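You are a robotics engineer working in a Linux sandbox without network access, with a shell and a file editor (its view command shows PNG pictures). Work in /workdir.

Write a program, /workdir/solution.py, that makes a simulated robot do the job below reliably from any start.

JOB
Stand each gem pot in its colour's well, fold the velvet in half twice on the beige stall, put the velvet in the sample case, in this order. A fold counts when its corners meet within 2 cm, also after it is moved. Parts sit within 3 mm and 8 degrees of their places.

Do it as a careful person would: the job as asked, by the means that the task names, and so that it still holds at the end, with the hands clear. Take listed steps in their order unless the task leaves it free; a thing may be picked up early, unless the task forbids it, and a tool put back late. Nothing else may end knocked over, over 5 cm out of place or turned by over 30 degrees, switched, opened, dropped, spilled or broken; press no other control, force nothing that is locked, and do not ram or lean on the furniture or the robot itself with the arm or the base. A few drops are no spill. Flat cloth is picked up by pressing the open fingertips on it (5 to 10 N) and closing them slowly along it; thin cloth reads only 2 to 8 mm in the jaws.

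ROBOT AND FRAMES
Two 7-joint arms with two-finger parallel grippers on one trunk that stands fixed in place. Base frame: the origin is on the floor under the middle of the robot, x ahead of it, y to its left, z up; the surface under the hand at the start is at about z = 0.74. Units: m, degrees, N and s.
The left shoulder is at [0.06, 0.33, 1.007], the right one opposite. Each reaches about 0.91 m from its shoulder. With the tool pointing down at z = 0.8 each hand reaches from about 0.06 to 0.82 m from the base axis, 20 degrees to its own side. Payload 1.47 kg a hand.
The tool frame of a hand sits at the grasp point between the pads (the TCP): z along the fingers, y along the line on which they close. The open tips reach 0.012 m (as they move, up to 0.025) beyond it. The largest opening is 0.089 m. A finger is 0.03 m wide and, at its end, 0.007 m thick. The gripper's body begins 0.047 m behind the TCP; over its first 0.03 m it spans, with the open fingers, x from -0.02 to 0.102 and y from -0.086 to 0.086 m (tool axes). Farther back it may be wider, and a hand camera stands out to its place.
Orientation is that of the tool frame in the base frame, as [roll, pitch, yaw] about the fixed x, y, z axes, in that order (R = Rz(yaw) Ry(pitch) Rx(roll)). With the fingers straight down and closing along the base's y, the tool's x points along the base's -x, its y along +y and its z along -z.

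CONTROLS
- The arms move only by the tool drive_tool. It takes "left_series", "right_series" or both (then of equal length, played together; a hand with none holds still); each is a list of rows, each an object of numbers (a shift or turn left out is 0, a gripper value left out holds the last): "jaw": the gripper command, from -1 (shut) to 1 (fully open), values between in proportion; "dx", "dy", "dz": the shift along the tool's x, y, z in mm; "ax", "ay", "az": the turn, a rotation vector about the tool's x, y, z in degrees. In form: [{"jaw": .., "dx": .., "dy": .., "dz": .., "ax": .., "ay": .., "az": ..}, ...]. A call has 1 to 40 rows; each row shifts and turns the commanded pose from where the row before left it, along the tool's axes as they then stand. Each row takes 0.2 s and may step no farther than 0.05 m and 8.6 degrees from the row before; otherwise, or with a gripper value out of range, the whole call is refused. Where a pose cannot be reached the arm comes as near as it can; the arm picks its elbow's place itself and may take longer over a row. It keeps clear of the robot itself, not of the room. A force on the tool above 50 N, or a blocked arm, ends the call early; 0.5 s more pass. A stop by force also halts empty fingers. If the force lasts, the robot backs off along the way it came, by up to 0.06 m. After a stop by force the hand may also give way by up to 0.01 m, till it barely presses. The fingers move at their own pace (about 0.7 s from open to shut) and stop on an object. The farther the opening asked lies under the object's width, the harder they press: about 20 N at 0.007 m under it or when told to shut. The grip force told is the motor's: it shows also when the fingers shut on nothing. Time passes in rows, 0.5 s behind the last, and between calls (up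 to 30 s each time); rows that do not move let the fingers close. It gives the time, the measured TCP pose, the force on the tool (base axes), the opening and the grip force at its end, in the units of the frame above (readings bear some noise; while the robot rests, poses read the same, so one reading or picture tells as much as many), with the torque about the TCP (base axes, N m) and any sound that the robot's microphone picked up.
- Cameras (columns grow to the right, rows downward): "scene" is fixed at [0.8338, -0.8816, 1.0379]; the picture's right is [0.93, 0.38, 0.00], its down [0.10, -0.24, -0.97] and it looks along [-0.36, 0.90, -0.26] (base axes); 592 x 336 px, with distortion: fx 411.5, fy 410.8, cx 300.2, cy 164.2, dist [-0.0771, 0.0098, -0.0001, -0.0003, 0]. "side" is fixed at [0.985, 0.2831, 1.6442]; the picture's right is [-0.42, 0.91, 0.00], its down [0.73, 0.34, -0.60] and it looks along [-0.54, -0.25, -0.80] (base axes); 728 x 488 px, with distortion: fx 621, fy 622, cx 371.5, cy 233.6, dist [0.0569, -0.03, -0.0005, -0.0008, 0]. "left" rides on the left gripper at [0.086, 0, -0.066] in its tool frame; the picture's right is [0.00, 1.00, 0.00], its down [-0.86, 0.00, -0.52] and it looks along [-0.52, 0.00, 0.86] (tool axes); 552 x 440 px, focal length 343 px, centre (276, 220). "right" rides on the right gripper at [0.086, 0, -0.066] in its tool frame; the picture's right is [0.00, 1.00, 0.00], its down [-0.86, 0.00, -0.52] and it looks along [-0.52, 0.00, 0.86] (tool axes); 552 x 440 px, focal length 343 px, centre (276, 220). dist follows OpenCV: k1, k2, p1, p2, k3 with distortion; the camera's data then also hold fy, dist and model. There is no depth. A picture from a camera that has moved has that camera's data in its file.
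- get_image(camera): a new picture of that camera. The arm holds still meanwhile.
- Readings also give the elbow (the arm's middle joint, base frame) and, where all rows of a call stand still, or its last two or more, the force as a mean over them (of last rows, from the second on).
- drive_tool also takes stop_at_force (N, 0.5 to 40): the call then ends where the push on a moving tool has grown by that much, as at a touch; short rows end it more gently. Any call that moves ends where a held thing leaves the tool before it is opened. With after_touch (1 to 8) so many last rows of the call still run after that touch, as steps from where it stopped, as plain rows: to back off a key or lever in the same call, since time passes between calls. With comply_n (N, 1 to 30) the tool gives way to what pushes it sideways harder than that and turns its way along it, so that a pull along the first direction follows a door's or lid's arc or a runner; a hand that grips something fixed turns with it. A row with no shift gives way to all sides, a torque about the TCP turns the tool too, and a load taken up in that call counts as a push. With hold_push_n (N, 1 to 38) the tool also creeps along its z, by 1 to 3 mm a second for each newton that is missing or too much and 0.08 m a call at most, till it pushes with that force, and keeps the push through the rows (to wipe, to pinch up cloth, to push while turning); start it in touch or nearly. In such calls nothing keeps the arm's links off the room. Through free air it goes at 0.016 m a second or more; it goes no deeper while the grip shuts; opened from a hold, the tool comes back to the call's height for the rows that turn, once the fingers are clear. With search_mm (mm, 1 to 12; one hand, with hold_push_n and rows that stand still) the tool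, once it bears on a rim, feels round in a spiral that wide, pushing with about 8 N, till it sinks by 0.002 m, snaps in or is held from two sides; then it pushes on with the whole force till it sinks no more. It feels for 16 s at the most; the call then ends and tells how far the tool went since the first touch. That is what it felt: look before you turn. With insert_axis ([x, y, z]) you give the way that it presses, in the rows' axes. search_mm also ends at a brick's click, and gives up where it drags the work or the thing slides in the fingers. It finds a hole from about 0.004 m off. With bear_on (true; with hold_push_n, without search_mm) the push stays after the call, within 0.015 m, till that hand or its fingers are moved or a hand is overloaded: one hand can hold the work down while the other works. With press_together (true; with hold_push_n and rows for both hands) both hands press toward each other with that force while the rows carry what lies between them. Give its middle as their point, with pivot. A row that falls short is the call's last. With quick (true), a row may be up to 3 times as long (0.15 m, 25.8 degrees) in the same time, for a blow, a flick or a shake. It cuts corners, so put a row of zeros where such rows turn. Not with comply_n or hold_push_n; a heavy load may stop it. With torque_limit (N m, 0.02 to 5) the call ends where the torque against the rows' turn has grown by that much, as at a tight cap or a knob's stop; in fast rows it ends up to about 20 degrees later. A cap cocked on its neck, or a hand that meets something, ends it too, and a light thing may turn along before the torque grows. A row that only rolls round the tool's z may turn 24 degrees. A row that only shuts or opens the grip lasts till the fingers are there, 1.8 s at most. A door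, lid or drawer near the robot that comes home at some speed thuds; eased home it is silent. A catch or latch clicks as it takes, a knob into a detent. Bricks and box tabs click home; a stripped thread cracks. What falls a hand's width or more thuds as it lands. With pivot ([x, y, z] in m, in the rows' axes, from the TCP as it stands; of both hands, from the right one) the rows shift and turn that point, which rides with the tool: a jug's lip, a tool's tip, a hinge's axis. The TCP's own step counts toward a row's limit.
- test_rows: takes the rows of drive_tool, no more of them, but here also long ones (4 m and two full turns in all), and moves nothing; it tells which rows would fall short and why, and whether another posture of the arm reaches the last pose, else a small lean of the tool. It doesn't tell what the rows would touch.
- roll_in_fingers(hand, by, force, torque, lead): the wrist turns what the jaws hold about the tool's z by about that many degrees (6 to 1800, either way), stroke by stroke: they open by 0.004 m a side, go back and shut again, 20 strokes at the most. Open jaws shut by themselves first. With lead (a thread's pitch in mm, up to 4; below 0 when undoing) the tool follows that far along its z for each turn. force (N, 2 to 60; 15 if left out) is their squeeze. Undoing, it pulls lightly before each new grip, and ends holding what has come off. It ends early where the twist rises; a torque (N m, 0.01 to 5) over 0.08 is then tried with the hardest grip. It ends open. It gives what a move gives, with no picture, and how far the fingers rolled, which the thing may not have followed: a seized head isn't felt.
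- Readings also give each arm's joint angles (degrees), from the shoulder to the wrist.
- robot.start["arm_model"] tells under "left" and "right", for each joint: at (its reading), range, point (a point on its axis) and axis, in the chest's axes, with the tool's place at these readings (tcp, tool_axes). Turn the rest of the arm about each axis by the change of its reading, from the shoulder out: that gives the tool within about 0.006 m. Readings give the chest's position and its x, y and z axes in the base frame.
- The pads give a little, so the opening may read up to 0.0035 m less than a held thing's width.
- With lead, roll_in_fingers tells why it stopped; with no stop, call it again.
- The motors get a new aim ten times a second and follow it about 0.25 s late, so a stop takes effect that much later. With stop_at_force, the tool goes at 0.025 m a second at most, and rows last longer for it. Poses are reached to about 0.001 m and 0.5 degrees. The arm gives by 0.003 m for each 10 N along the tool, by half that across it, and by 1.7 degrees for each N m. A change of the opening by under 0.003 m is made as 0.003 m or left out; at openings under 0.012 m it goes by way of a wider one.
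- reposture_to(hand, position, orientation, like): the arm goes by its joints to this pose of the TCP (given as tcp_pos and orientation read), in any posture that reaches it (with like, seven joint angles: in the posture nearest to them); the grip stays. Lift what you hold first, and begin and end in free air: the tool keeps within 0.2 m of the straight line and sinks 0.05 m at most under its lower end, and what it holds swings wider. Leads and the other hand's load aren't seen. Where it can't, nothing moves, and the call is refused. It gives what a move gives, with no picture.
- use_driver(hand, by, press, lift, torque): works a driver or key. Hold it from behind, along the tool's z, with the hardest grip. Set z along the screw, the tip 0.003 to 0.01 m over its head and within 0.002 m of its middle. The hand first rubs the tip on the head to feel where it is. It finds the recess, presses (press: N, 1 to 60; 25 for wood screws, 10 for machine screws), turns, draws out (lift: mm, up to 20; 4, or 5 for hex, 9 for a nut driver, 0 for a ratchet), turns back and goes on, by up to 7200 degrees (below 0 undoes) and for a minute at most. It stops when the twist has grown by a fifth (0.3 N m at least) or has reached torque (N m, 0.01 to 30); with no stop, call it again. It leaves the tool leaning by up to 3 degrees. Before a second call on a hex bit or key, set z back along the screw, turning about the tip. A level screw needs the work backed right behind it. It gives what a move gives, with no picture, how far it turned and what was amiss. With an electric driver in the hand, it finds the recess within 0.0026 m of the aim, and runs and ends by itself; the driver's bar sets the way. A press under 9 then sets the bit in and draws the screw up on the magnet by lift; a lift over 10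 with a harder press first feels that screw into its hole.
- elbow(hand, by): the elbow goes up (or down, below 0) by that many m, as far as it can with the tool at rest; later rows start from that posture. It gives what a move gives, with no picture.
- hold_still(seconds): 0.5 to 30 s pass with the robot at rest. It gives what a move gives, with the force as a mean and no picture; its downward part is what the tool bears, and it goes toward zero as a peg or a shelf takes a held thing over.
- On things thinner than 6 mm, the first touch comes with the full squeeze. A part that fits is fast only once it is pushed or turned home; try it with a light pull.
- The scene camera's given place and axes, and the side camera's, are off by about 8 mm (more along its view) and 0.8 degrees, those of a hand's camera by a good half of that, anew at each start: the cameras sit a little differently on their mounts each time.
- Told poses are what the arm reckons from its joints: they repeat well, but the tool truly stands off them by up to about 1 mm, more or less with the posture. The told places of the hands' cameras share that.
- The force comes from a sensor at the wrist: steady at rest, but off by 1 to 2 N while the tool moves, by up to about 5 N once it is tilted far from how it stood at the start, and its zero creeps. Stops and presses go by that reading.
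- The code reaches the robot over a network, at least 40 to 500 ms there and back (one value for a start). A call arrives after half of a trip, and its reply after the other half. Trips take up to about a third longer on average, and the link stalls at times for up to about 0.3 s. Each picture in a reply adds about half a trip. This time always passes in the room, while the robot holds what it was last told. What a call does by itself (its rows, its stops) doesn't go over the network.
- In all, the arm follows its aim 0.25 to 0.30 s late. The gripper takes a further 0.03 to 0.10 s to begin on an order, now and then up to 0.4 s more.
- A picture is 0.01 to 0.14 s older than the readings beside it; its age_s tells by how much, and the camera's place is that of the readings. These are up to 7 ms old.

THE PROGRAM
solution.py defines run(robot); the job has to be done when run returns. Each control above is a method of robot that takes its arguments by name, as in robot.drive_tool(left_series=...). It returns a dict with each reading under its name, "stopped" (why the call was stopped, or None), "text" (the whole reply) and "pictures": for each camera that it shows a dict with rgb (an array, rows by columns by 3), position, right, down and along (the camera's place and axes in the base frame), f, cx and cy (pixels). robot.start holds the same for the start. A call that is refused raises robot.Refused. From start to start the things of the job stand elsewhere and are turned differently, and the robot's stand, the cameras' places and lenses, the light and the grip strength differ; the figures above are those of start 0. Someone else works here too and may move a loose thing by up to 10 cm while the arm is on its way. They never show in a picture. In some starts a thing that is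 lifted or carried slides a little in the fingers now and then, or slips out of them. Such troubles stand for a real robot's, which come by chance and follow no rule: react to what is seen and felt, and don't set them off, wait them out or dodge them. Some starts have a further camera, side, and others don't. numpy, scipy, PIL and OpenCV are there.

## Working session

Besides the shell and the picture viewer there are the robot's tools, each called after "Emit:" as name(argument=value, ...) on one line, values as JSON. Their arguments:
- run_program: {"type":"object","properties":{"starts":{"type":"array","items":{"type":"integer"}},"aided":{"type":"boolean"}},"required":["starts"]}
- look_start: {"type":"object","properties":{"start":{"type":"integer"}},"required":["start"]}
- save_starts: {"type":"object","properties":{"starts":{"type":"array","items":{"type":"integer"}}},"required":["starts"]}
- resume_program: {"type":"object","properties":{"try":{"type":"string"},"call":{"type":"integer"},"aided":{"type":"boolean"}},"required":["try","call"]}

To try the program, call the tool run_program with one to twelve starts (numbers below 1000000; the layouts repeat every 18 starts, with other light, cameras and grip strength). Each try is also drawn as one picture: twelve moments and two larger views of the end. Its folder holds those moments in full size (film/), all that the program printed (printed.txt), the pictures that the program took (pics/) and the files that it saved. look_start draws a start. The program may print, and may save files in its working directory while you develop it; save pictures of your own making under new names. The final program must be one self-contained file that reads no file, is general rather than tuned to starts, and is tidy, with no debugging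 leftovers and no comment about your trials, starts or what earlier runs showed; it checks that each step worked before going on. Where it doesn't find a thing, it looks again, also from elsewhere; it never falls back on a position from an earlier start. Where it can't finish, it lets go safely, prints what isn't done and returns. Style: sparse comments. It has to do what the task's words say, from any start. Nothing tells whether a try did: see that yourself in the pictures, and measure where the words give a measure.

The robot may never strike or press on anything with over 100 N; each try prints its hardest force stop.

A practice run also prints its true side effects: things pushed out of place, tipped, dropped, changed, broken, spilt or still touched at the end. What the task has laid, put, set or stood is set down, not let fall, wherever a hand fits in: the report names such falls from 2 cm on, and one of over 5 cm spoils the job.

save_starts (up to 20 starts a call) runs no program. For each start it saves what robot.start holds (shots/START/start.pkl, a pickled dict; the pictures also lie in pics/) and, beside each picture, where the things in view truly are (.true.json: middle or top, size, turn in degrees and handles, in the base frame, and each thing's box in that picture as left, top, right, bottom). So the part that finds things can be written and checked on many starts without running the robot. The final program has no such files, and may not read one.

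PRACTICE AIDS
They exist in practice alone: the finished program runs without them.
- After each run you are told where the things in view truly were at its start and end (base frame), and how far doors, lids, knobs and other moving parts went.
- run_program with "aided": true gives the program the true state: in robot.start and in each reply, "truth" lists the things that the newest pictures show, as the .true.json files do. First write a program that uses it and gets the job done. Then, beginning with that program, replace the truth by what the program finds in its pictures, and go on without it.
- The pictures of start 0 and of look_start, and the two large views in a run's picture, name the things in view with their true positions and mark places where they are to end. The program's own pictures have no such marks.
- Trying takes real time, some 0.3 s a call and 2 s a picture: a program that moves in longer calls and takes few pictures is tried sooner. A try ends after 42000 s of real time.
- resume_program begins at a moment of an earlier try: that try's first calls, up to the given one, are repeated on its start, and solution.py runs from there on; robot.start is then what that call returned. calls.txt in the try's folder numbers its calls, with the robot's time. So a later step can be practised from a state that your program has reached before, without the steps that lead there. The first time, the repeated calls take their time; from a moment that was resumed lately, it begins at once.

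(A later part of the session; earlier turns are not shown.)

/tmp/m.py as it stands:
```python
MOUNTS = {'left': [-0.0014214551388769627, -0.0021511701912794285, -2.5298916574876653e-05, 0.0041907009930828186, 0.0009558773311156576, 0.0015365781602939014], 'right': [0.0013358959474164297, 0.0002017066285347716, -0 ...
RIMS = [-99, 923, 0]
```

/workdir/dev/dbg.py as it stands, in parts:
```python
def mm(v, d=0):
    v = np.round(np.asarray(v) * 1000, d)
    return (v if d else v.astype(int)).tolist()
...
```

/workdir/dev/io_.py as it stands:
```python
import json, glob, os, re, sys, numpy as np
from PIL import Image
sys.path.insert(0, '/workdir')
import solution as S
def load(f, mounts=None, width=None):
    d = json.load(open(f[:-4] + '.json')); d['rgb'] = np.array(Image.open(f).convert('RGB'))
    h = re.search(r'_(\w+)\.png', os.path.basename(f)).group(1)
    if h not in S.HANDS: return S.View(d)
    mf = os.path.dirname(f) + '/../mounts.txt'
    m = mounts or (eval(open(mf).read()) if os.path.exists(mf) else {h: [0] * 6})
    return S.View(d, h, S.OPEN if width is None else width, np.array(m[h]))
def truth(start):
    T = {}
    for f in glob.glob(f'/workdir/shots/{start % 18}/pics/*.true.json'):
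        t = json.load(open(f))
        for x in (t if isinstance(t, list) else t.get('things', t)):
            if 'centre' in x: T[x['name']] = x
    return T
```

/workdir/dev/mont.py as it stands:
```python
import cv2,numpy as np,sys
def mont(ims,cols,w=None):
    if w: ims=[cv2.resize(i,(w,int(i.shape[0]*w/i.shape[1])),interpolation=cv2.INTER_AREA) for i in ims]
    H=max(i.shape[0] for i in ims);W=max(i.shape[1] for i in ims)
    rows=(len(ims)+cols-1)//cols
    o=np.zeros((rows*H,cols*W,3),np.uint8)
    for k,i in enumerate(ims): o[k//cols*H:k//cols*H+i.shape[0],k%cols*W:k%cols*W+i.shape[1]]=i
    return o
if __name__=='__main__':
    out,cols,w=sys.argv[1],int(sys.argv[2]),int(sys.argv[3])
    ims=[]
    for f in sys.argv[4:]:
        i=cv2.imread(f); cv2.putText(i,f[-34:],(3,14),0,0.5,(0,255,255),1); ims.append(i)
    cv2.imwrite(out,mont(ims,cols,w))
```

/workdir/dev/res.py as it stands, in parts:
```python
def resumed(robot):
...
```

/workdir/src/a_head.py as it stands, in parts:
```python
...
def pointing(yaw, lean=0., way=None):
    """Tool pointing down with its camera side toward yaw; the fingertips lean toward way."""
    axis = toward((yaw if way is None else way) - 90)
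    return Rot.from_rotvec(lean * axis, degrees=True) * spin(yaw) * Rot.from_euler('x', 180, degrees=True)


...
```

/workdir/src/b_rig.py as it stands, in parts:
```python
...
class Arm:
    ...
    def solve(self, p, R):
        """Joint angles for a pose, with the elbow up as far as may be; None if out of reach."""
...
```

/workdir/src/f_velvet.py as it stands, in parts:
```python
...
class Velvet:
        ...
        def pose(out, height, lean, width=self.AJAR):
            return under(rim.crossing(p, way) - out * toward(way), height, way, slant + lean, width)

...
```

```bash
cd /workdir && cat src/e_pots.py; cat dev/dbg.py dev/b.sh dev/final.py dev/rb.sh dev/res.py; ls runs | tail -15
```

```text
# ---------------------------------------------------------------- the stall

class Stall:
    """What is known of the stall: found by looking round, and checked again before each use."""

    def __init__(self, rig):
        self.rig = rig
        first = [View(p, c if c in HANDS else None) for c, p in rig.robot.start['pictures'].items()]
        rig.park('left')
        self.case = self.seek_case(first)
        self.views = self.calibrate([view for view in first if view.hand])
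        self.measure_case(self.views)
        self.wells = read_tags(self.views, self.case)
        self.near, self.end = self.seek_rims()
        print('rims', mm(self.spot(0, 0) - self.case.middle), round(self.near.way, 1), round(self.end.way, 1))  #D

    def spot(self, inward, along):
        """The place so far from the stall's near edge and from its left end."""
        return self.near.crossing(self.end.point, self.end.way + 90) - inward * self.near.out - along * self.end.out

    def within(self, points):
        """Whether the points lie on the free part of the stall."""
        return (np.abs(self.near.beyond(points) + 0.285) < 0.285) & (np.abs(self.end.beyond(points) + 0.6) < 0.6)

    def seek_rims(self):
        """The stall's near edge and its left end."""
        near = end = None
        for x, y in ((0.02, 0.82), (0.08, 0.72), (-0.02, 0.92), (0.15, 0.85), (0, 0.6)):
            for view in self.rig.look('left', self.case.middle + (x, y, 0), 0, 20, 0.4):
                near, end = near or find_rim(view, 180), end or find_rim(view, 90)
            if near and end:
                self.rig.park('left')
                return near, end
        raise Trouble("the stall's edges were not found")

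    def seek_case(self, views):
        for y in (-0.3, -0.1, -0.5, None):
            score, case = find_case(views)
            if score > 0.2:
                return case
            if y is not None:
                views = views + self.rig.look('right', (0.5, y), 0, 20, 0.45)
        raise Trouble('the sample case was not found')

    def calibrate(self, views):
        rig = self.rig
        targets = {'right': self.case.point(0.12, 0.2), 'left': self.case.point(0.12, 0.74)}
        sides = {'right': [(0, 20, 0.43), (75, 5, 0.32), (0, 0, 0.21), (-90, 15, 0.38)],
                 'left': [(-75, 5, 0.32), (0, 0, 0.21), (90, 15, 0.38)]}
        for attempt in range(3):
            for hand in HANDS:
                for side in sides[hand]:
                    views = views + rig.look(hand, targets[hand] + attempt * np.array([0.03, 0.04, 0]), *side)
                if hand == 'left':
                    rig.park(hand)
            rig.mounts, support = fit_mounts(views, self.case.point(0.2, 0.3), lambda p: self.case.clearance(p) < 0.03)
            open('mounts.txt', 'w').write(repr({h: m.tolist() for h, m in rig.mounts.items()}))  #D
            if min(support.values()) >= 3:
                return views
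        raise Trouble('the hand cameras could not be calibrated')

    def measure_case(self, views, filled=()):
        """Finds the case exactly, looking for it anew if it has been moved."""
        for attempt in range(3):
            for view in sorted(views, key=lambda v: np.linalg.norm(v.eye - self.case.point(0, 0, TABLE)))[:4]:
                case = fit_case(view, self.case, filled)
                if case and self.tags_in_row(view, case):
                    self.case = case
                    return
            wide = self.rig.look('right', self.case.point(0.08, 0), (0, -60, 40)[attempt], 15, 0.46)
            self.case = self.seek_case(wide)
            views = wide + self.rig.look('right', self.case.point(0, 0), -90, 12, 0.28)
        raise Trouble('the wells were not found')

    def watch_case(self):
        """Measures the filled case from its right, which leaves the way over it free."""
        self.measure_case(self.rig.look('right', self.case.point(0.03, 0), 90, 60, 0.4), range(5))

    @staticmethod
    def tags_in_row(view, case):
        """Guards against a fit that is off by a whole well."""
        beside = np.array([[case.point(0.022, (k - 2) * WELL_PITCH, BLOCK_TOP) for k in (0, 4)]])
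        felt, seen = view.sample(beside, shades(view)['felt'])
        return not (felt * seen > 0.6).any()


# ---------------------------------------------------------------- the pots

class Pots:
    HAND = 'right'
    AJAR = 0.046
    STANDING, SEATED = TABLE + POT_HEIGHT, CASE_FLOOR + POT_HEIGHT
    CARRIED = SEATED + POT_HEIGHT + 0.008

    def __init__(self, stall):
        self.stall, self.rig = stall, stall.rig
        self.loose, self.done = {}, set()
        self.survey(stall.views)

    def filled(self):
        return [self.stall.wells[colour] for colour in self.done]

    def seat(self, colour):
        return at(self.stall.case.well(self.stall.wells[colour]), self.SEATED)

    def survey(self, views):
        """Notes the pots that these views show standing on the felt."""
        case = self.stall.case
        for colour in set(COLOURS) - self.done:
            p, score = spot_lid(views, colour, Grid(case.point(0.2, 0.25), (0.28, 0.5), 0.002), self.STANDING - LID_HEIGHT / 2,
                                lambda p: (case.clearance(p) > 0.008) & self.stall.within(p))
            if score > 0.25:
                self.loose[colour] = Pot(at(p, self.STANDING))

    def ground(self, points, colour):
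        """The height of what stands under these points, this pot aside."""
        z = self.stall.case.height(points)
        for pot in [Pot(self.seat(c)) for c in self.done] + [pot for c, pot in self.loose.items() if c != colour]:
            over = np.linalg.norm((points - pot.middle)[..., :2], axis=-1) < POT_RADIUS + 0.007 * (pot.tilt > 0)
            z = np.maximum(z, over * (pot.middle[2] + POT_HEIGHT / 2))
        return z

    def settled(self, pot, colour):
        """A pot that nearly stands or nearly lies does so exactly, on whatever is under it."""
        floors = self.ground(pot.middle + Grid((0, 0), 0.006, 0.003).points(0).reshape(-1, 3), colour)
        for tilt, axis, height in ((0, UP, POT_HEIGHT / 2), (90, toward(heading(pot.axis)), POT_RADIUS), (180, -UP, POT_HEIGHT / 2)):
            middle = pot.top - LID_HEIGHT / 2 * pot.axis - (POT_HEIGHT - LID_HEIGHT) / 2 * axis
            z = min(floors + height, key=lambda z: abs(z - middle[2]))
            if abs(pot.tilt - tilt) < 18:
                return Pot(at(middle, z if abs(z - middle[2]) < 0.005 else middle[2]) + POT_HEIGHT / 2 * axis, axis)
        return pot

    def seated(self):
        """The pots whose lids are seen just where they belong, from both ends of the row of wells."""
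        views = [view for yaw, lean in ((90, 0), (-90, 0), (-90, 12))
                 for view in self.rig.look(self.HAND, self.stall.case.middle, yaw, lean, 0.28)]
        self.stall.measure_case(views[-1:], range(5))
        seated = set()
        for colour in COLOURS:
            fits = [fit_lid(view, colour, self.seat(colour)) for view in views]
            off, found = np.mean([(gap(top, self.seat(colour)), found) for top, found in fits], 0)
            print('  ', colour, mm(off, 1), round(found, 2), end='' if colour != 'black' else '\n')  #D
            if off < 0.003 and found > 0.4:
                seated.add(colour)
        return seated

    def seek(self, colour, near):
        """Looks for a pot that was moved or has fallen: in its well, near this place, then all over the stall."""
        stall = self.stall
        if gap(near, self.seat(colour)) < 0.08 and colour in self.seated():
            self.loose[colour] = Pot(self.seat(colour))
            return
        places = [stall.case.point(x, y) for y in (0, 0.2, -0.18, 0.4, 0.6) for x in (0.2, 0.02, 0.38)]
        for target in [near] + sorted(places, key=lambda p: gap(p, near)):
            for _ in range(3):
                views = self.rig.look_round(self.HAND, target, 0.27)
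                pot = len(views) > 1 and find_pot(views, colour, stall.case, Grid(target, 0.24, 0.003),
                                                  lambda p: stall.within(p) & (p[..., 2] > self.ground(p, colour) + 0.002))
                if not pot:
                    break
                pot_error(self.rig, colour, pot, self.settled(pot, colour), 0)  #D
                if gap(pot.middle, target) < 0.06:
                    self.survey(views)
                    self.loose[colour] = self.settled(pot, colour)
                    return
                target = pot.middle
        raise Trouble(f'the {colour} pot was not found')

    @staticmethod
    def holding(top, yaw, lean):
        """The pose in which the fingers hold the lid of an upright pot."""
        R, a = pointing(yaw, lean), np.radians(lean)
        beyond = (0.012 - 0.015 * np.sin(a)) / np.cos(a)
        return by_tips(top - 0.006 * UP + R.apply([0, 0, beyond]), R, 2 * POT_RADIUS), R

    def room(self, colour, p, R):
        """How far the opened fingers of a hand in this pose stay from the other pots and the case."""
        tips = p + R.apply([0, 0, tip_length(self.AJAR)])
        for margin in (0.012, 0.008, 0.004, 0.001, -0.003):
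            across = np.linspace(POT_RADIUS + 0.003, self.AJAR / 2 + 0.008 + margin, 6)
            along = np.linspace(-1, 1, 9) * (0.015 + margin)
            points = tips + R.apply(list(itertools.product(along, np.r_[across, -across], (0, -0.02))))
            if (np.maximum(points[:, 2], tips[2] - 0.004) > self.ground(points, colour)).all():
                return margin
        return -0.01

    def plan(self, colour):
        """The yaw and lean to take a pot with: as upright as its distance allows, and clear of its neighbours."""
        top = self.loose[colour].top
        options = [(lean + 0.08 * abs(yaw + 90) - 3000 * self.room(colour, *self.holding(top, yaw, lean)), yaw, lean)
                   for lean in (0, 12, 24, 36, 45) for yaw in range(-135, 106, 15)]
        for _, yaw, lean in sorted(options):
            if all(self.rig.reaches(self.HAND, *self.holding(top + z * UP, yaw, lean)) for z in (0, 0.1)):
                return yaw, lean
        raise Trouble(f'the {colour} pot is out of reach')

    def has_pot(self):
        return 0.024 < self.rig.width(self.HAND) < 0.037

    def clasp(self, on):
        """Comes down round a pot and closes on it; lets go and rises if that fails."""
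        rig, hand = self.rig, self.HAND
        rig.move(hand, *[(on[0] + 0.035 * UP, on[1], self.AJAR)] * 2, on, step=0.005, stop_at_force=8)
        if rig.pose(hand)[0][2] < on[0][2] + 0.003:
            rig.trim({hand: on})
            rig.move(hand, *[(*rig.aim[hand], w) for w in (0.038, 0.031, 0.02, 0.02)])
            if self.has_pot():
                return True
        rig.grip([hand], self.AJAR)
        rig.rise(hand)
        return False

    def pick(self, colour):
        """Takes an upright pot; gives the yaw, the lean and what the hand is off by, or None."""
        rig, hand, planned = self.rig, self.HAND, self.loose[colour].top
        yaw, lean = self.plan(colour)
        if not rig.travel(hand, *self.holding(planned + 0.055 * UP, yaw, lean), 0.07):
            raise Trouble(f'the hand cannot get to the {colour} pot')
        top, found = fit_lid(rig.picture(hand), colour, planned)
        print(colour, yaw, lean, 'lid', mm(top - true_pot(rig, colour), 1)[:2], round(found, 2), 'moved', mm(gap(top, planned)))  #D
        on = self.holding(top, yaw, lean)
        if found > 0.6 and self.clasp(on):
            return yaw, lean, rig.pose(hand)[0] - on[0]
        return None

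    def insert(self, colour, yaw, lean, offset):
        """Carries the pot by way of the bay, clear of the other wells, and lets it down into its own."""
        rig, hand, stall = self.rig, self.HAND, self.stall
        start, k = self.loose[colour].top, stall.wells[colour]
        turns = sorted((-90, 90), key=lambda a: abs(a - yaw)) + [-120, 120, -60, 60]
        yaws = [stall.case.yaw + a for a in turns]
        end = next((a for a in yaws if rig.reaches(hand, *self.holding(self.seat(colour), a, lean))), yaws[0])

        def over_well(z, back=0.):
            top = at(stall.case.well(k), z) + spin(end - yaw).apply(offset) - back * toward(end)
            return self.holding(top, end, lean)

        self.colour = colour  #D
        high = max(self.CARRIED, start[2] + 0.012)
        way = [stall.case.point(*np.clip(stall.case.own(p)[:2], (0.06, -0.085), (0.22, 0.085)), self.CARRIED)
               for p in (start, stall.case.well(k) - 0.02 * toward(end))]
        rig.move(hand, self.holding(at(start, high), yaw, lean), *[self.holding(p, end, lean) for p in way],
                 *[over_well(self.CARRIED, 0.02)] * 2, step=0.025)
        in_hand(rig, colour, 'carried')  #D
        if not self.has_pot():
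            return False
        hidden = [j for j in range(5) if (stall.case.well(j) - stall.case.well(k)) @ toward(end) < -0.01]
        case = fit_case(rig.picture(hand), stall.case, self.filled() + hidden, reach=0.008)
        print('   case', case and (mm(case.well(k) - true_well(rig, k), 1)[:2], round(case.yaw, 1)), 'was', mm(stall.case.well(k) - true_well(rig, k), 1)[:2])  #D
        if case:
            stall.case = case
        else:
            stall.measure_case(rig.look(hand, stall.case.middle, -90, 12, 0.28), self.filled())
            if not rig.travel(hand, *over_well(self.CARRIED)) and self.has_pot():
                raise Trouble('the wells are out of reach')
        return not rig.move(hand, over_well(self.CARRIED), step=0.01) and self.sink(*over_well(self.SEATED))

    def sink(self, home, R):
        """Lowers the pot; where it meets the well's rim, the wrist's moment tells which way to shift it."""
        rig, hand = self.rig, self.HAND
        lever = -POT_HEIGHT * UP + R.apply([0, 0, tip_length(2 * POT_RADIUS) - 0.018])
        height = 0.016
        for _ in range(10):
            above = home + (height + 0.005) * UP, R
            rig.move(hand, (at(rig.aim[hand][0], above[0][2]), R), above, above, step=0.01)
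            rig.trim({hand: above}, 0.0003)
            idle = rig.load(hand)
            print('   pot-well', mm(true_pot(rig, self.colour) - true_well(rig, self.stall.wells[self.colour]), 1)[:2], end=' ')  #D
            if self.has_pot():
                rig.move(hand, (home - 0.005 * UP, R), step=0.0012, stop_at_force=3)
            if self.has_pot():
                rig.drive({hand: [rig.row()] * 12}, hold_push_n=5, insert_axis=R.inv().apply(-UP).tolist())
            height = rig.pose(hand)[0][2] - home[2]
            print('depth', mm(rig.pose(hand)[0] - home, 1), end=' ' if height > 0.008 else '\n')  #D
            if height < 0.008 or not self.has_pot():
                return self.has_pot()
            force, moment = rig.load(hand) - idle
            rim = np.cross(UP, moment - np.cross(lever, force))
            print('load', force.round(2), 'rim', mm(rim)[:2])  #D
            home = home - 0.0009 * toward(heading(rim))
        return False

    def righting(self, colour):
        """The poses that take a toppled pot and set it down in the bay: upright, or else lying handily."""
        pot, arm, options = self.loose[colour], self.rig.arms[self.HAND], []

        def pose(p, R):
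            return by_tips(p + R.apply([0, 0, 0.006]), R, 2 * POT_RADIUS), R

        headings = range(-180, 180, 30) if pot.tilt == 180 else [heading(pot.axis)]
        grips = [(turn, lean, 0.004 * pot.axis * (pot.tilt < 120)) for turn in (0, 180) for lean in (-20, -10, 0, 15, 30, 45)]
        grips += [(turn, lean, up * UP) for turn in (90, -90) for lean, up in ((0, 0), (-20, 0), (20, 0), (40, 0), (0, 0.0165))]
        for along, (turn, lean, shift) in itertools.product(headings, grips):
            on = pose(pot.middle + shift, pointing(along + turn, lean))
            cramped = 2000 * shift[2] - 15000 * min(self.room(colour, *on), 0.004)
            for tilt in (0, 10, 20, 90, 100, 110):
                R = Rot.from_rotvec((tilt - pot.tilt) * toward(along + 90), degrees=True) * on[1]
                x, y, z = R.as_matrix()[2]
                if abs(y) < 0.1 and -21 < heading((-z, x)) < 61:
                    options.append((cramped + tilt + 0.1 * abs(lean) + 0.01 * abs(wrap(along + turn)), on, spin(-along) * R, tilt))
        for _, on, R, tilt in sorted(options, key=lambda option: option[0]):
            for way in (-90, 90, -45, 45):
                off = pose(at(self.stall.case.bay(), CASE_FLOOR + (0.016 if tilt > 45 else 0.023)), spin(way) * R)
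                joints = [arm.solve(p + z * UP, S) for z in (0, 0.1) for p, S in (on, off)]
                if all(q is not None and abs(q[6]) < 160 for q in joints) and abs(joints[0][6] - joints[1][6]) < 200:
                    print('  righting', round(pot.tilt), '->', tilt, way, mm(self.room(colour, *on)), np.round(on[1].as_matrix()[2], 2))  #D
                    return on, ((on[0] + off[0]) / 2, Rot.from_matrix(arm.forward(np.radians(joints[0] + joints[1]) / 2)[1])), off
        raise Trouble(f'the {colour} pot lies out of reach')

    def stand_up(self, colour):
        rig, hand = self.rig, self.HAND
        on, halfway, off = self.righting(colour)
        if not rig.travel(hand, on[0] + 0.06 * UP, on[1], self.AJAR):
            raise Trouble(f'the hand cannot get to the {colour} pot')
        if self.clasp(on):
            rig.move(hand, *[(at(p, self.CARRIED + 0.01), R) for p, R in (on, halfway, off, off)], step=0.025)
            in_hand(rig, colour, 'turned')  #D
            if self.has_pot() and gap(rig.pose(hand)[0], off[0]) > 0.006:
                rig.travel(hand, off[0] + 0.04 * UP, off[1])
            rig.set_down(hand)

    def stow(self, colour):
        rig, hand = self.rig, self.HAND
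        for _ in range(12):
            pot, seated = self.loose[colour], False
            if pot.tilt:
                self.stand_up(colour)
            elif np.linalg.norm(pot.top - self.seat(colour)) < 0.005:
                seated = True
            elif grasp := self.pick(colour):
                seated = self.insert(colour, *grasp)
                rig.grip([hand], 0.042)
            rig.rise(hand)
            if seated:
                del self.loose[colour]
                return
            self.seek(colour, rig.pose(hand)[0])
        raise Trouble(f'the {colour} pot could not be stood in its well')

    def handiness(self, colour):
        top = self.loose[colour].top
        return max(self.room(colour, *self.holding(top, yaw, 0)) for yaw in range(0, 180, 15)), -self.stall.case.own(top)[1]

    def run(self):
        for _ in range(3):
            todo = [c for c in COLOURS if c not in self.done]
            for colour in todo:
                if colour not in self.loose:
                    self.seek(colour, self.seat(colour))
            while todo:
                colour = max(todo, key=self.handiness)
                self.stow(colour)
                self.done.add(colour)
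                todo.remove(colour)
            self.done = self.seated()
            if len(self.done) == len(COLOURS):
                return
        raise Trouble('not every pot is seen in its well')

def mm(v, d=0):
    v = np.round(np.asarray(v) * 1000, d)
    return (v if d else v.astype(int)).tolist()
SEEN = {}
def thing(rig, name, key='centre'):
    for s in (rig.robot.start, rig.state):
        for t in s.get('truth', []):
            if key in t and (s is rig.state or t['name'] not in SEEN): SEEN[t['name']] = t
    return SEEN.get(name)
def true_pot(rig, c):
    t = thing(rig, c + ' gem pot'); return np.array(t['centre']) if t else np.zeros(3)
def true_well(rig, k):
    t = thing(rig, 'sample case'); return np.array(t['centre']) + spin(t['yaw'] + 90).apply([-0.1113, (k - 2) * 0.047, 0]) if t else np.zeros(3)
def in_hand(rig, c, tag):
    t = thing(rig, c + ' gem pot'); p, R = rig.pose('right')
    print('  ', tag, t and (mm(R.inv().apply(t['centre'] - p)), t['tilt']), rig.width('right'), end='')
def tr(rig, tag=''):
    t = thing(rig, 'velvet')
    if not t: return
    c = np.array(t['own_corners']); d = lambda i, j: mm(np.linalg.norm(c[i] - c[j]))
    sp = max(d(i, j) for i, j in itertools.combinations(range(4), 2))
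    if tag is not None: print('  T', tag, str(mm(c - [0, 0, .74])).replace(' ', ''), mm(t['top_z'] - .74), t['lies_open'], 'spread %d' % sp if sp < 100 else '')
    return c
def rel(rig, tag, d, line):
    c = tr(rig, None)
    if c is None: return
    sp = max(np.linalg.norm(c[i] - c[j]) for i, j in itertools.combinations(range(4), 2)); f = lambda x: str(mm(x)).replace(' ', '')
    if sp < 0.2: c = c - c.mean(0); print(' |', tag, 's' + f(c @ -d), 't' + f(c @ toward(line)), 'SP', mm(sp), end='')
    else: e = c[[3, 2]] - c[:2]; print(' |', tag, 'o' + f(e @ -d), 'l' + f(e @ toward(line)), end='')
    if tag == 'free': print(' top', mm(thing(rig, 'velvet')['top_z'] - .74))
class Quick:
    """calibrates on the spot, for cloth-only tests"""
    def __init__(s, rig):
        s.rig = rig; c = tr(rig, None).mean(0); views = [View(rig.robot.start['pictures'][h], h) for h in HANDS]
        for hand, t in (('left', c + [0, .25, 0]), ('right', c + [0, -.3, 0])):
            for a in ((0, 0, 0.21), (90 * SIDE[hand], 15, 0.36)): views += rig.look(hand, t, *a)
        k = Case(true_well(rig, 2), 0)
        rig.mounts, sup = fit_mounts(views, c, lambda p: k.clearance(p) < 0.03)
        open('mounts.txt', 'w').write(repr({h: m.tolist() for h, m in rig.mounts.items()}))
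def variant(robot, **options):
    rng = np.random.default_rng(int(robot.start['pictures']['scene']['rgb'].sum()))
    v = {k: o[rng.integers(len(o))] for k, o in options.items()}; print(v); return v
def fold_one(rig, V, way, rot, lean=30):
    A, B, C, D = tr(rig, None); mid = at((A + C) / 2); line = heading(A - B)
    for h, (p, R) in pair(mid, 0.12, line, 0.13).items(): rig.travel(h, p, R)
    o = V.measure(mid, line, 0.13)
    l, r = (o.border(np.mean(o.side(a), 0), a) for a in (line, line + 180)); line = heading(l - r); half = gap(l, r) / 2 - 0.016
    V.pinch(opened(pair((l + r) / 2, 0, line, half, width=0.04), 0.04))
    c = np.array([0.54 if way < 0 else 0.42, 0.17, 0]); end = 95
    V.lay((l + r) / 2, line, c, end, half, 0, way, lean)
    o = V.measure(c, end, 0.13)
    rig.park('right')
    c2 = np.array([0.50, 0.12, 0])
    V.slide('left', o.middle, end - 90, c2, 90 * rot)
    for h, (p, R) in pair(c2, 0.12, end, 0.09).items(): rig.travel(h, p, R)
    return c2, end

import builtins
def print(*a, **k):
    builtins.print(*a, **k, file=open('notes.txt', 'a'))
    if a and str(a[0]).startswith('Not done'): builtins.print(*a)
def pot_error(rig, c, pot, snapped, share):
    t = thing(rig, c + ' gem pot')
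    print('  fit', c, mm(pot.middle), 'tilt', round(pot.tilt), 'to', round(heading(pot.axis)), 'share', round(share, 2), *(['| err', mm(pot.middle - t['centre']), mm(snapped.middle - t['centre']), 'true tilt', t['tilt'], 'yaw', t['yaw']] if t else []))
#!/bin/bash
# usage: b.sh [extra files]   (debug build)
cd /workdir; cat src/*.py dev/dbg.py "$@" > solution.py; python3 -m py_compile solution.py
import glob, re
out = []
for f in sorted(glob.glob('/workdir/src/*.py')):
    for line in open(f):
        if line.rstrip().endswith('#D'): continue
        out.append(line.replace('#F ', ''))
s = re.sub(r'\n{4,}', '\n\n\n', ''.join(out))
s = re.sub(r'(?<=[^\n])\n\n(# ------)', r'\n\n\n\1', s)
open('/workdir/solution.py', 'w').write(s.rstrip() + '\n')
compile(s, 'solution.py', 'exec')
#!/bin/bash
# usage: rb.sh run_dir files
cd /workdir; r=$1; shift
(echo -n "MOUNTS = "; cat runs/$r/mounts.txt; echo; echo -n "RIMS = "; grep -m1 '^rims' runs/$r/notes.txt | grep -o '\[.*\]') > /tmp/m.py
dev/b.sh /tmp/m.py dev/res.py "$@"

def resumed(robot):
    rig = Rig(robot); rig.mounts = {h: np.array(m) for h, m in MOUNTS.items()}
    stall = Stall.__new__(Stall); stall.rig = rig; stall.views = []
    rig.state = {**rig.state, **robot.get_image(camera='scene')}
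    stall.case = Case(true_well(rig, 2), thing(rig, 'sample case')['yaw'] + 90)
    stall.near, stall.end = Rim(stall.case.middle + (RIMS[0] / 1000, 0, 0), 180), Rim(stall.case.middle + (0, RIMS[1] / 1000, 0), 90)
    V = Velvet.__new__(Velvet); V.stall, V.rig, V.size, V.area, V.open_side = stall, rig, 0.319, 0.319 ** 2, 0
    return rig, stall, V
053_start211
054_start203
055_start203
056_start203
056_start212
056_start213
056_start214
056_start215
056_start216
056_start217
056_start218
056_start219
056_start220
056_start226
056_start227
```

```bash
cd /workdir && ls runs/056_start227 runs/056_start227/pics | tail -60; cat runs/056_start227/notes.txt | tail -12; cat dev/last.sh; cat dev/n.py
```

```text
025_right.json
025_right.png
028_left.json
028_left.png
033_right.json
033_right.png
039_right.json
039_right.png
057_right.json
057_right.png
063_right.json
063_right.png
077_right.json
077_right.png
082_right.json
082_right.png
107_right.json
107_right.png
112_right.json
112_right.png
124_right.json
124_right.png
131_right.json
131_right.png
144_right.json
144_right.png
146_right.json
146_right.png
149_right.json
149_right.png
152_left.json
152_left.png
156_left.json
156_left.png
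157_right.json
157_right.png
175_left.json
175_left.png
178_left.json
178_left.png
189_left.json
189_left.png
196_left.json
196_left.png
204_left.json
204_left.png
206_right.json
206_right.png
208_left.json
208_left.png
218_left.json
218_left.png
225_left.json
225_left.png
229_right.json
229_right.png
232_right.json
232_right.png
237_right.json
237_right.png
   red 0.9 0.66   yellow 0.9 0.96   green 1.1 0.8   blue 1.4 0.82   black 1.3 0.68
  open [320, 320, 320, 320] [-1, -1, 0] 0.1
  widths [2.0, 2.0] | free o[0,-2] l[-6,-5] top 16
  fold 1 [319, 158, 325, 157] 319 1.0
  slant 55  over [2, -1] 0.3 short 10 took 2.4 28.2 true [[67, 23], [71, -299], [69, -305], [67, 18]] mov [68, 21] rest [70, -303] taken -90.0 across -89.7
 | free s[-2,0,5,-3] t[1,1,-1,-1] SP 9 top 29
  fold 2 [161, 158, 163, 165] 319 1.02
 tow 54 3  slant 55  over [-1, -1] 1.1 short 5 took 11.9 26.4 | near s[3,-1,-6,3] t[0,2,1,-2] SP 10
 tow 54 3 | free s[2,-1,-5,3] t[4,-1,0,-3] SP 9 top 33
  fold 2 [164, 163, 163, 165] 319 1.04
  in bay [78, 120] [-102, -63]
Not done: putting the velvet in the case (the velvet does not lie wholly in the case).
#!/bin/bash
cd /workdir; date +%T; r=$(ls -d runs/* | tail -1); cat $r/notes.txt; cat $r/printed.txt | tail -5; python3 dev/mont.py /tmp/m.png ${2:-4} ${3:-420} $(ls $r/pics/*.png | tail -${1:-8})
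import glob, re, sys
for r in sorted(glob.glob(f'/workdir/runs/{sys.argv[1]}_*')):
    n = open(r + '/notes.txt').read()
    n = re.sub(r'   STOP [0-9.]* stopped in row \d \(left hand\): the held thing left the tool; the commanded pose is now the measured one\n(?=  (over|open))', '', n).replace('; the commanded pose is now the measured one', '')
    f = lambda p: ' '.join(re.findall(p, n))
    seat = re.findall(r'   (?:red|yellow|green|blue|black) ([\d.]+) ([\d.]+)', n)
    print('==', r[14:], 'ins', n.count('pot-well'), 'seat', seat and (max(float(a) for a, b in seat), min(float(b) for a, b in seat)), f(r'free (o\S+)'), 'short', f(r'short (\S+)'), 'took', f(r'took (\S+)'), f(r'free (s\S+ t\S+ SP \d+)'), f(r'in bay (.*)').replace(' ', ''), open(r + '/printed.txt').read().strip())
    for l in n.splitlines():
        if re.search(r'STOP|astray|refused|NOT SHOWN|travel short|  fit |righting|case None|lid .* 0\.[0-6]\d* moved', l): print('     ', re.sub(r' share 0 | +', ' ', l)[:170])
    if n.count('widths') != 1 or n.count('  open') != 1: print('     ', f(r'(open .*)'), f(r'(widths \S+ \S+)'))
```

```bash
cd /workdir && r=runs/056_start227/pics; python3 dev/mont.py /tmp/m.png 3 552 $r/208_left.png $r/218_left.png $r/225_left.png $r/229_right.png $r/232_right.png $r/237_right.png; python3 dev/n.py 056 | grep '==' | cut -c1-260
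```

```text
== 056_start203 ins 5 seat (1.1, 0.67) o[-1,-1] short 13 2 took 2.3 11.6 s[0,-2,4,-2] t[-1,2,0,-1] SP 7 s[-6,6,-1,0] t[1,-1,0,-2] SP 13 [81,87][-84,-81] 
== 056_start212 ins 5 seat (1.1, 0.71) o[-1,-1] short 10 4 took 2.3 12.5 s[-1,0,4,-2] t[0,2,0,-3] SP 6 s[-2,4,-2,2] t[1,1,1,-3] SP 8  Not done: putting the velvet in the case (the velvet's corners do not meet).
== 056_start213 ins 5 seat (2.8, 0.64) o[-1,-1] short 16 6 took 2.3 12.0 s[-2,0,5,-3] t[1,1,0,-2] SP 8 s[-1,2,-4,3] t[4,-2,1,-3] SP 8 [83,85][-93,-85] 
== 056_start214 ins 5 seat (1.5, 0.67) o[-2,-2] short 13 0 took 2.6 12.2 s[1,-2,4,-2] t[1,1,1,-2] SP 7 s[-4,7,-1,-1] t[3,-3,1,-2] SP 13 [75,96][-104,-82] 
== 056_start215 ins 5 seat (1.5, 0.69) o[0,-1] short 14 4 took 2.4 12.0 s[0,-2,4,-2] t[0,0,0,0] SP 7 s[-5,7,-2,1] t[1,-1,-1,0] SP 13 [83,84][-87,-83] 
== 056_start216 ins 5 seat (1.7, 0.67) o[-1,0] short 12 5 took 2.4 12.4 s[-2,-1,4,-2] t[0,1,1,-2] SP 7 s[-2,4,-2,1] t[4,-2,0,-1] SP 10 [71,91][-98,-75] 
== 056_start217 ins 5 seat (1.3, 0.65) o[-1,-1] short 11 3 took 2.4 12.5 s[0,-1,4,-2] t[1,1,0,-2] SP 6 s[-5,5,-1,1] t[2,0,1,-2] SP 11 [91,81][-78,-88] 
== 056_start218 ins 5 seat (1.3, 0.6) o[-1,-1] short 12 2 took 2.3 12.2 s[2,-3,3,-1] t[0,1,0,-1] SP 8 s[-5,7,-1,-1] t[1,-2,1,-1] SP 13 [83,91][-92,-83] 
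== 056_start219 ins 5 seat (1.1, 0.67) o[-3,1] short 10 4 took 2.9 12.4 s[-2,-1,4,-2] t[2,0,1,-3] SP 7 s[-4,4,-1,1] t[4,-2,1,-2] SP 11 [73,92][-96,-75] 
== 056_start220 ins 6 seat (1.2, 0.66) o[1,-2] short 12 2 took 2.3 12.0 s[1,-2,3,-2] t[0,1,-1,0] SP 6 s[-4,6,-1,-1] t[5,-4,-2,1] SP 14 [84,85][-89,-83] 
== 056_start226 ins 5 seat (1.6, 0.73) o[-1,-1] short 12 2 took 2.5 11.9 s[0,-2,4,-1] t[2,0,-1,0] SP 6 s[-4,6,-2,-1] t[3,-2,0,0] SP 11 [87,81][-80,-86] 
== 056_start227 ins 8 seat (1.4, 0.66) o[0,-2] short 10 5 took 2.4 11.9 s[-2,0,5,-3] t[1,1,-1,-1] SP 9 s[2,-1,-5,3] t[4,-1,0,-3] SP 9 [78,120][-102,-63] Not done: putting the velvet in the case (the velvet does not lie wholly in the case).
```

View /tmp/m.png

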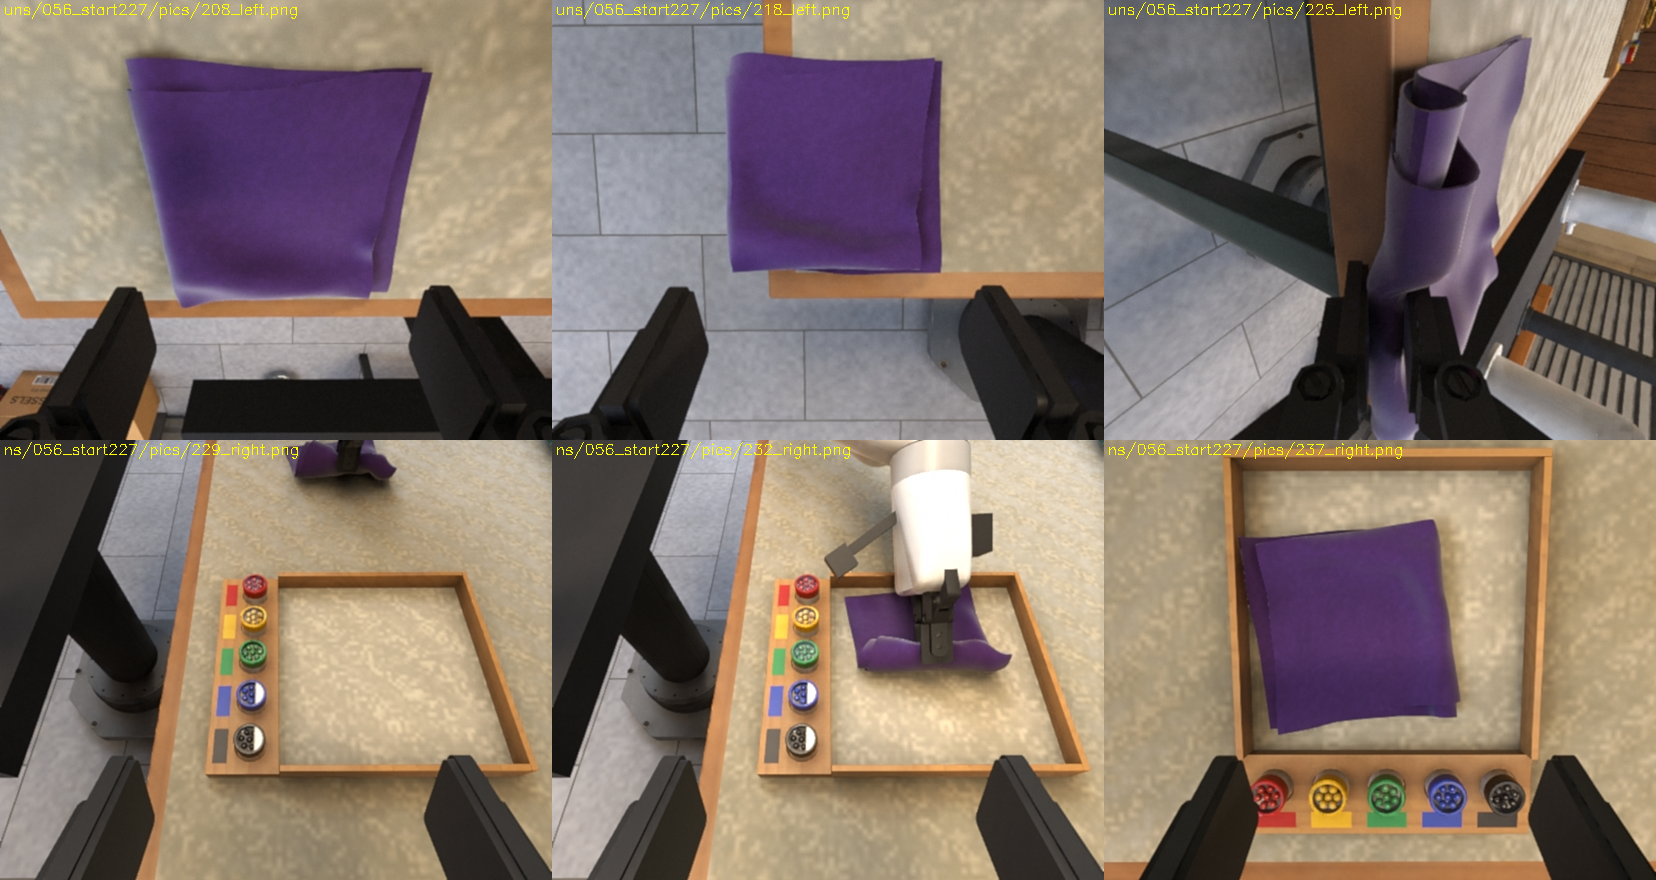

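```bash
cd /workdir && fs=""; for s in 216 219 214 220; do r=runs/056_start$s/pics; fs="$fs $(ls $r/*left.png | tail -1) $(ls $r/*right.png | tail -2)"; grep -o 'tow [0-9 ]*' runs/056_start$s/notes.txt | tail -1; done; python3 dev/mont.py /tmp/m.png 3 480 $fs; cat dev/t_tow.py; tail -12 runs/056_start227/log.txt
```

```text
tow 54 7 
tow 54 3 
tow 54 7 
tow 40 0 
from io_ import *
import pickle, types
from solution import *
S.print = builtins.print
for s in (0, 11, 5, 17, 2, 12, 7):
    st = pickle.load(open(f'/workdir/shots/{s}/start.pkl', 'rb'))
    arm = Arm(st['arm_model']['left'], np.array(st['chest position']))
    for d in ((0, 0, 0), (.003, -.003, 0), (.03, -.03, 0)):
        c = np.array(truth(s)['sample case']['centre']); case = Case(c + (-0.1113, 0, 0) + d, 0)
        V = Velvet.__new__(Velvet); V.stall = types.SimpleNamespace(case=case); V.rig = types.SimpleNamespace(reaches=lambda h, p, R: arm.solve(p, R) is not None)
        try: V.towing()
        except Trouble: builtins.print(' X', end='')
    builtins.print()
407.1 left 3 [455, 520, 870] [1.8, -0.6, 0.2] 80 {}
410.4 left 2 [377, 520, 902] [0.3, -0.4, -0.3] 89 {}
415.0 left 2 [442, 573, 903] [0.4, -0.3, -1.0] 60 {}
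417.1 left 6 [442, 600, 797] [0.6, -0.1, 0.2] 60 {}
424.0 left 29 [442, 578, 781] [0.4, -0.6, -0.2] 60 {'stop_at_force': 10}
428.1 left 16 [442, 598, 758] [0.0, -0.2, -0.5] 12 {}
438.4 left 40 [562, 501, 788] [0.0, -0.3, -0.1] 12 {}
444.6 left 26 [566, 348, 790] [1.1, -0.0, 0.9] 11 {}
449.3 left 19 [572, -23, 801] [2.5, 0.4, 0.5] 11 {}
457.2 left 29 [572, -346, 790] [3.9, 0.6, 0.6] 11 {}
460.9 left 11 [572, -326, 870] [3.7, -0.0, 0.7] 35 {}
468.5 left 2 [360, 550, 990] [0.4, -0.4, -0.1] 89 {}
```

View /tmp/m.png

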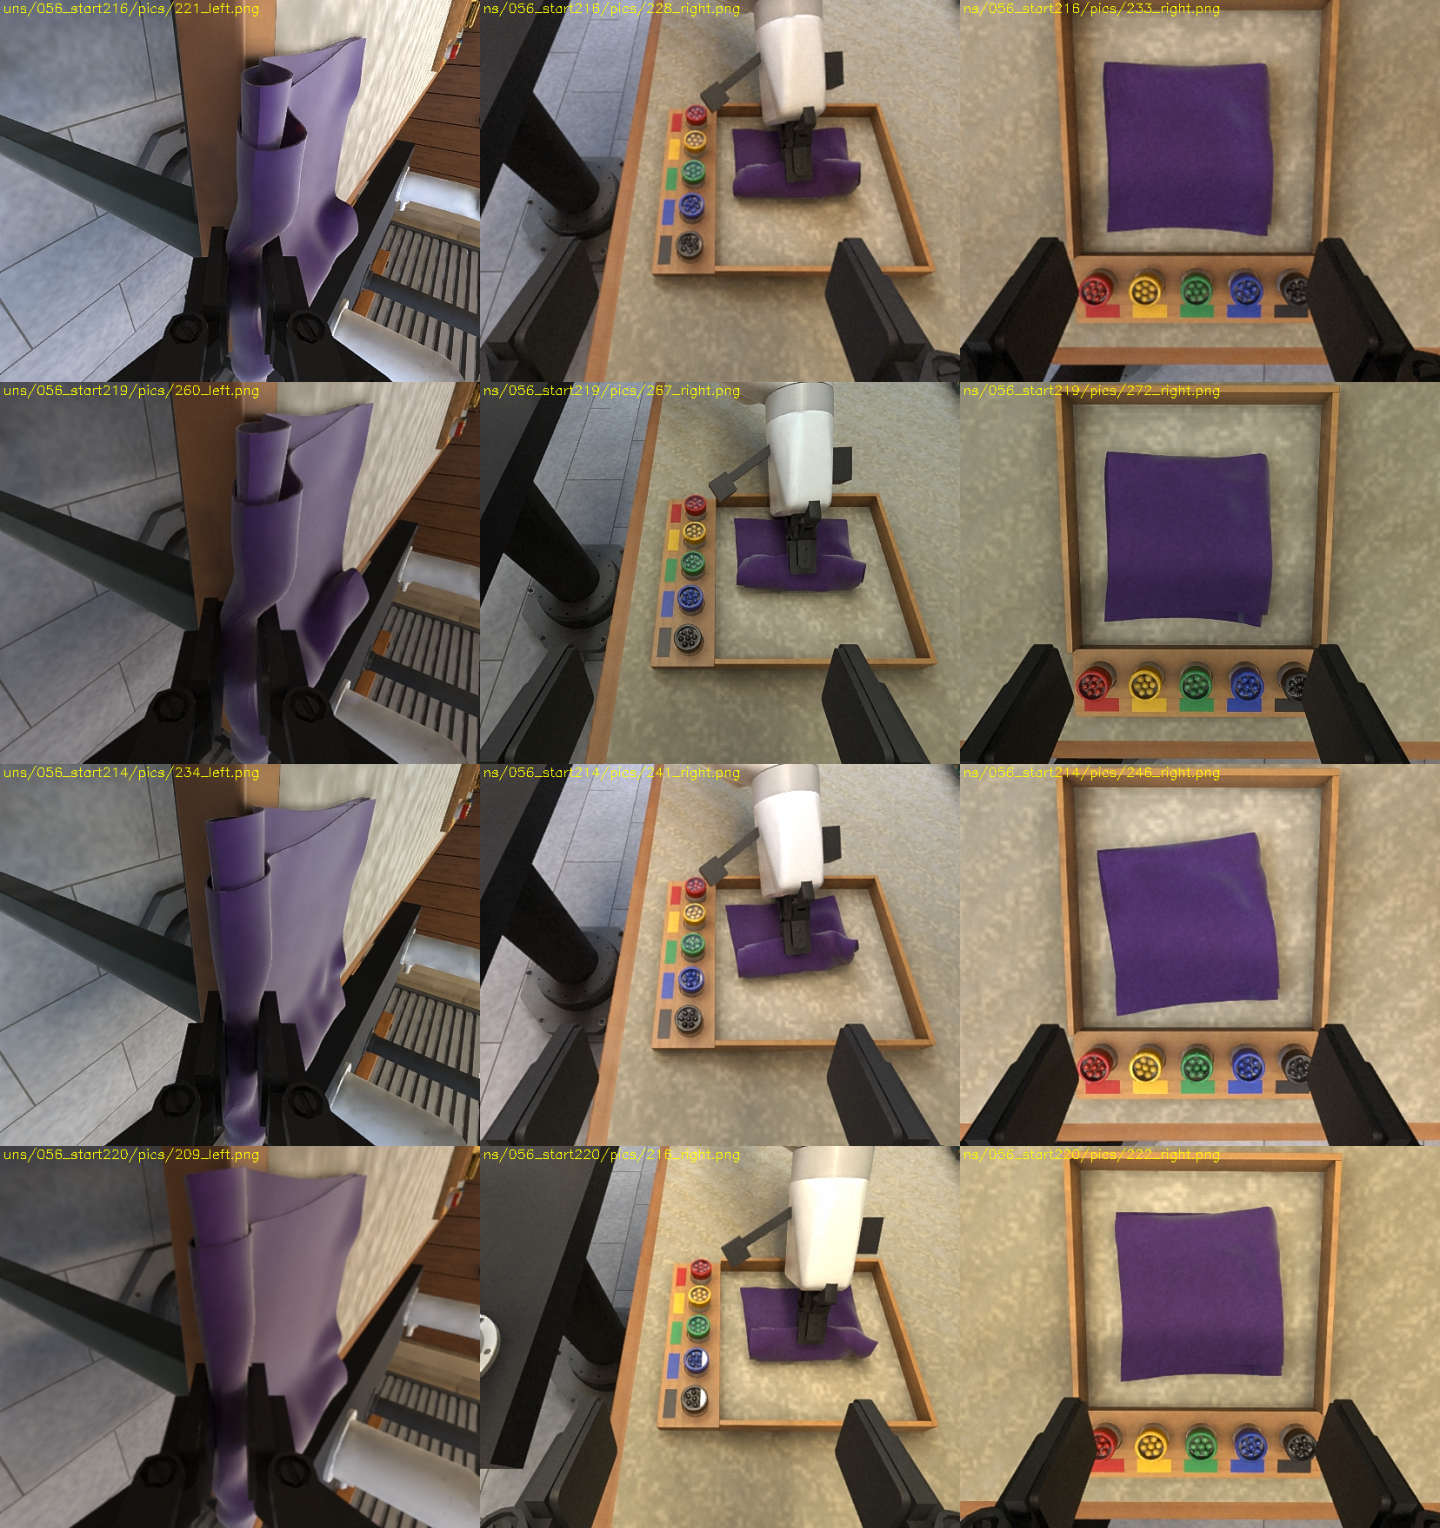

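```bash
cd /workdir && tail -14 runs/056_start212/calls.txt | cut -c1-260; grep -h refused runs/05*/notes.txt | cut -c1-200; tail -12 runs/056_start227/calls.txt | cut -c1-200
```

```text
173 394.1 s drive_tool
174 400.2 s drive_tool
175 404.8 s drive_tool
176 405.0 s get_image
177 412.7 s drive_tool
178 412.9 s get_image
179 416.0 s drive_tool
180 424.7 s reposture_to
181 424.9 s get_image
182 428.9 s reposture_to
183 429.2 s get_image
184 433.4 s reposture_to
185 435.1 s drive_tool
186 437.7 s reposture_to
   refused left [304, 410, 902] it found no way there; nothing moved
  slant 55   refused left [221, 436, 965] it found no way there; nothing moved
   refused left [261, 355, 903] it found no way there; nothing moved
 tow 30 0   refused left [360, 550, 990] it found no way there; nothing moved
   refused right [416, -254, 942] it found no way there; nothing moved
   refused right [458, -254, 941] it found no way there; nothing moved
   refused right [374, -254, 934] it found no way there; nothing moved
   refused right [418, -263, 942] it found no way there; nothing moved
   refused right [418, -246, 942] it found no way there; nothing moved
   refused right [424, -269, 942] it found no way there; nothing moved
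   refused right [424, -240, 942] it found no way there; nothing moved
   refused right [322, 67, 1041] it found no way there; nothing moved
   refused right [384, 67, 1036] it found no way there; nothing moved
   refused right [437, -161, 1041] it found no way there; nothing moved
   refused right [477, -209, 1036] it found no way there; nothing moved
   refused right [397, -113, 1034] it found no way there; nothing moved
   refused right [435, -163, 1041] it found no way there; nothing moved
   refused right [440, -159, 1041] it found no way there; nothing moved
   refused right [435, -166, 1041] it found no way there; nothing moved
   refused right [443, -159, 1041] it found no way there; nothing moved
  slant 55   refused left [224, 436, 966] it found no way there; nothing moved
188 438.4 s drive_tool
189 444.6 s drive_tool
190 449.3 s drive_tool
191 449.7 s get_image
192 457.2 s drive_tool
193 457.6 s get_image
194 460.9 s drive_tool
195 466.0 s reposture_to
196 468.5 s drive_tool
197 472.2 s reposture_to
198 472.6 s get_image
199 475.0 s reposture_to
```

```bash
cd /workdir && cat > dev/x_ref.py <<'EOF'

def run(robot):
    rig, stall, V = resumed(robot)
    P = builtins.print
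    hand = 'left'
    P(rig.state['left_joint angles'], mm(rig.pose(hand)[0]), 'right', mm(rig.pose('right')[0]))
    p, R = np.array([0.36, 0.55, 0.99]), pointing(60)
    j = rig.arms[hand].solve(p, R); P(j.round())
    for name, kw in (('again', dict(like=j.tolist())), ('again', dict(like=j.tolist())), ('nolike', {})):
        try:
            rig.state = robot.reposture_to(hand=hand, position=p.tolist(), orientation=R.as_euler('xyz', degrees=True).tolist(), **kw)
            P(name, 'ok', rig.state['left_joint angles']); break
        except robot.Refused as why: P(name, why)
EOF
dev/rb.sh 056_start212 dev/x_ref.py
```

```text
(no output)
```

Emit:
resume_program(try="056_start212", call=179, aided=true)

```text
start 212: the program ran to its end; ended at 420 s after 2 calls; force stops 0; side effects: none; picture: runs/057_start212/film.png
truly, at the start (base frame, m): red gem pot middle [0.548, -0.095, 0.757], turned -148.0 degrees; yellow gem pot middle [0.379, -0.052, 0.757], turned 45.0 degrees; green gem pot middle [0.478, 0.017, 0.757], turned -8.0 degrees; blue gem pot middle [0.395, 0.032, 0.757], turned 175.0 degrees; black gem pot middle [0.573, -0.002, 0.757], turned -45.0 degrees; velvet middle [0.469, 0.314, 0.74], its own corners [[0.378, 0.532, 0.741], [0.257, 0.232, 0.741], [0.554, 0.105, 0.742], [0.675, 0.405, 0.741]], 100% lying open; beige stall top [0.585, 0.06, 0.74], turned -90.0 degrees; sample case top [0.48, -0.255, 0.746], turned -90.0 degrees; sample case middle [0.448, -0.255, 0.755], turned -90.0 degrees
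truly, at the end (base frame, m): red gem pot middle [0.338, -0.161, 0.763], turned -148.0 degrees; yellow gem pot middle [0.338, -0.208, 0.763], turned 45.0 degrees; green gem pot middle [0.337, -0.254, 0.763], turned -8.0 degrees; blue gem pot middle [0.337, -0.302, 0.763], turned 175.0 degrees; black gem pot middle [0.337, -0.348, 0.763], turned -45.0 degrees; velvet middle [0.476, -0.248, 0.75], its own corners [[0.398, -0.17, 0.752], [0.398, -0.176, 0.747], [0.398, -0.17, 0.748], [0.402, -0.174, 0.749]], 26% lying open; beige stall top [0.585, 0.06, 0.74], turned -90.0 degrees; sample case top [0.48, -0.255, 0.746], turned -90.0 degrees; sample case middle [0.448, -0.255, 0.755], turned -90.0 degrees
[17.4, 51.0, 45.1, 84.4, -21.9, 33.7, -120.9] [480, -255, 868] right [366, -432, 984]
[-36. -20.   0. 133.  -0.  67.  24.]
again ok [-34.0, -19.7, -2.1, 133.0, -0.7, 66.8, 24.6]
```

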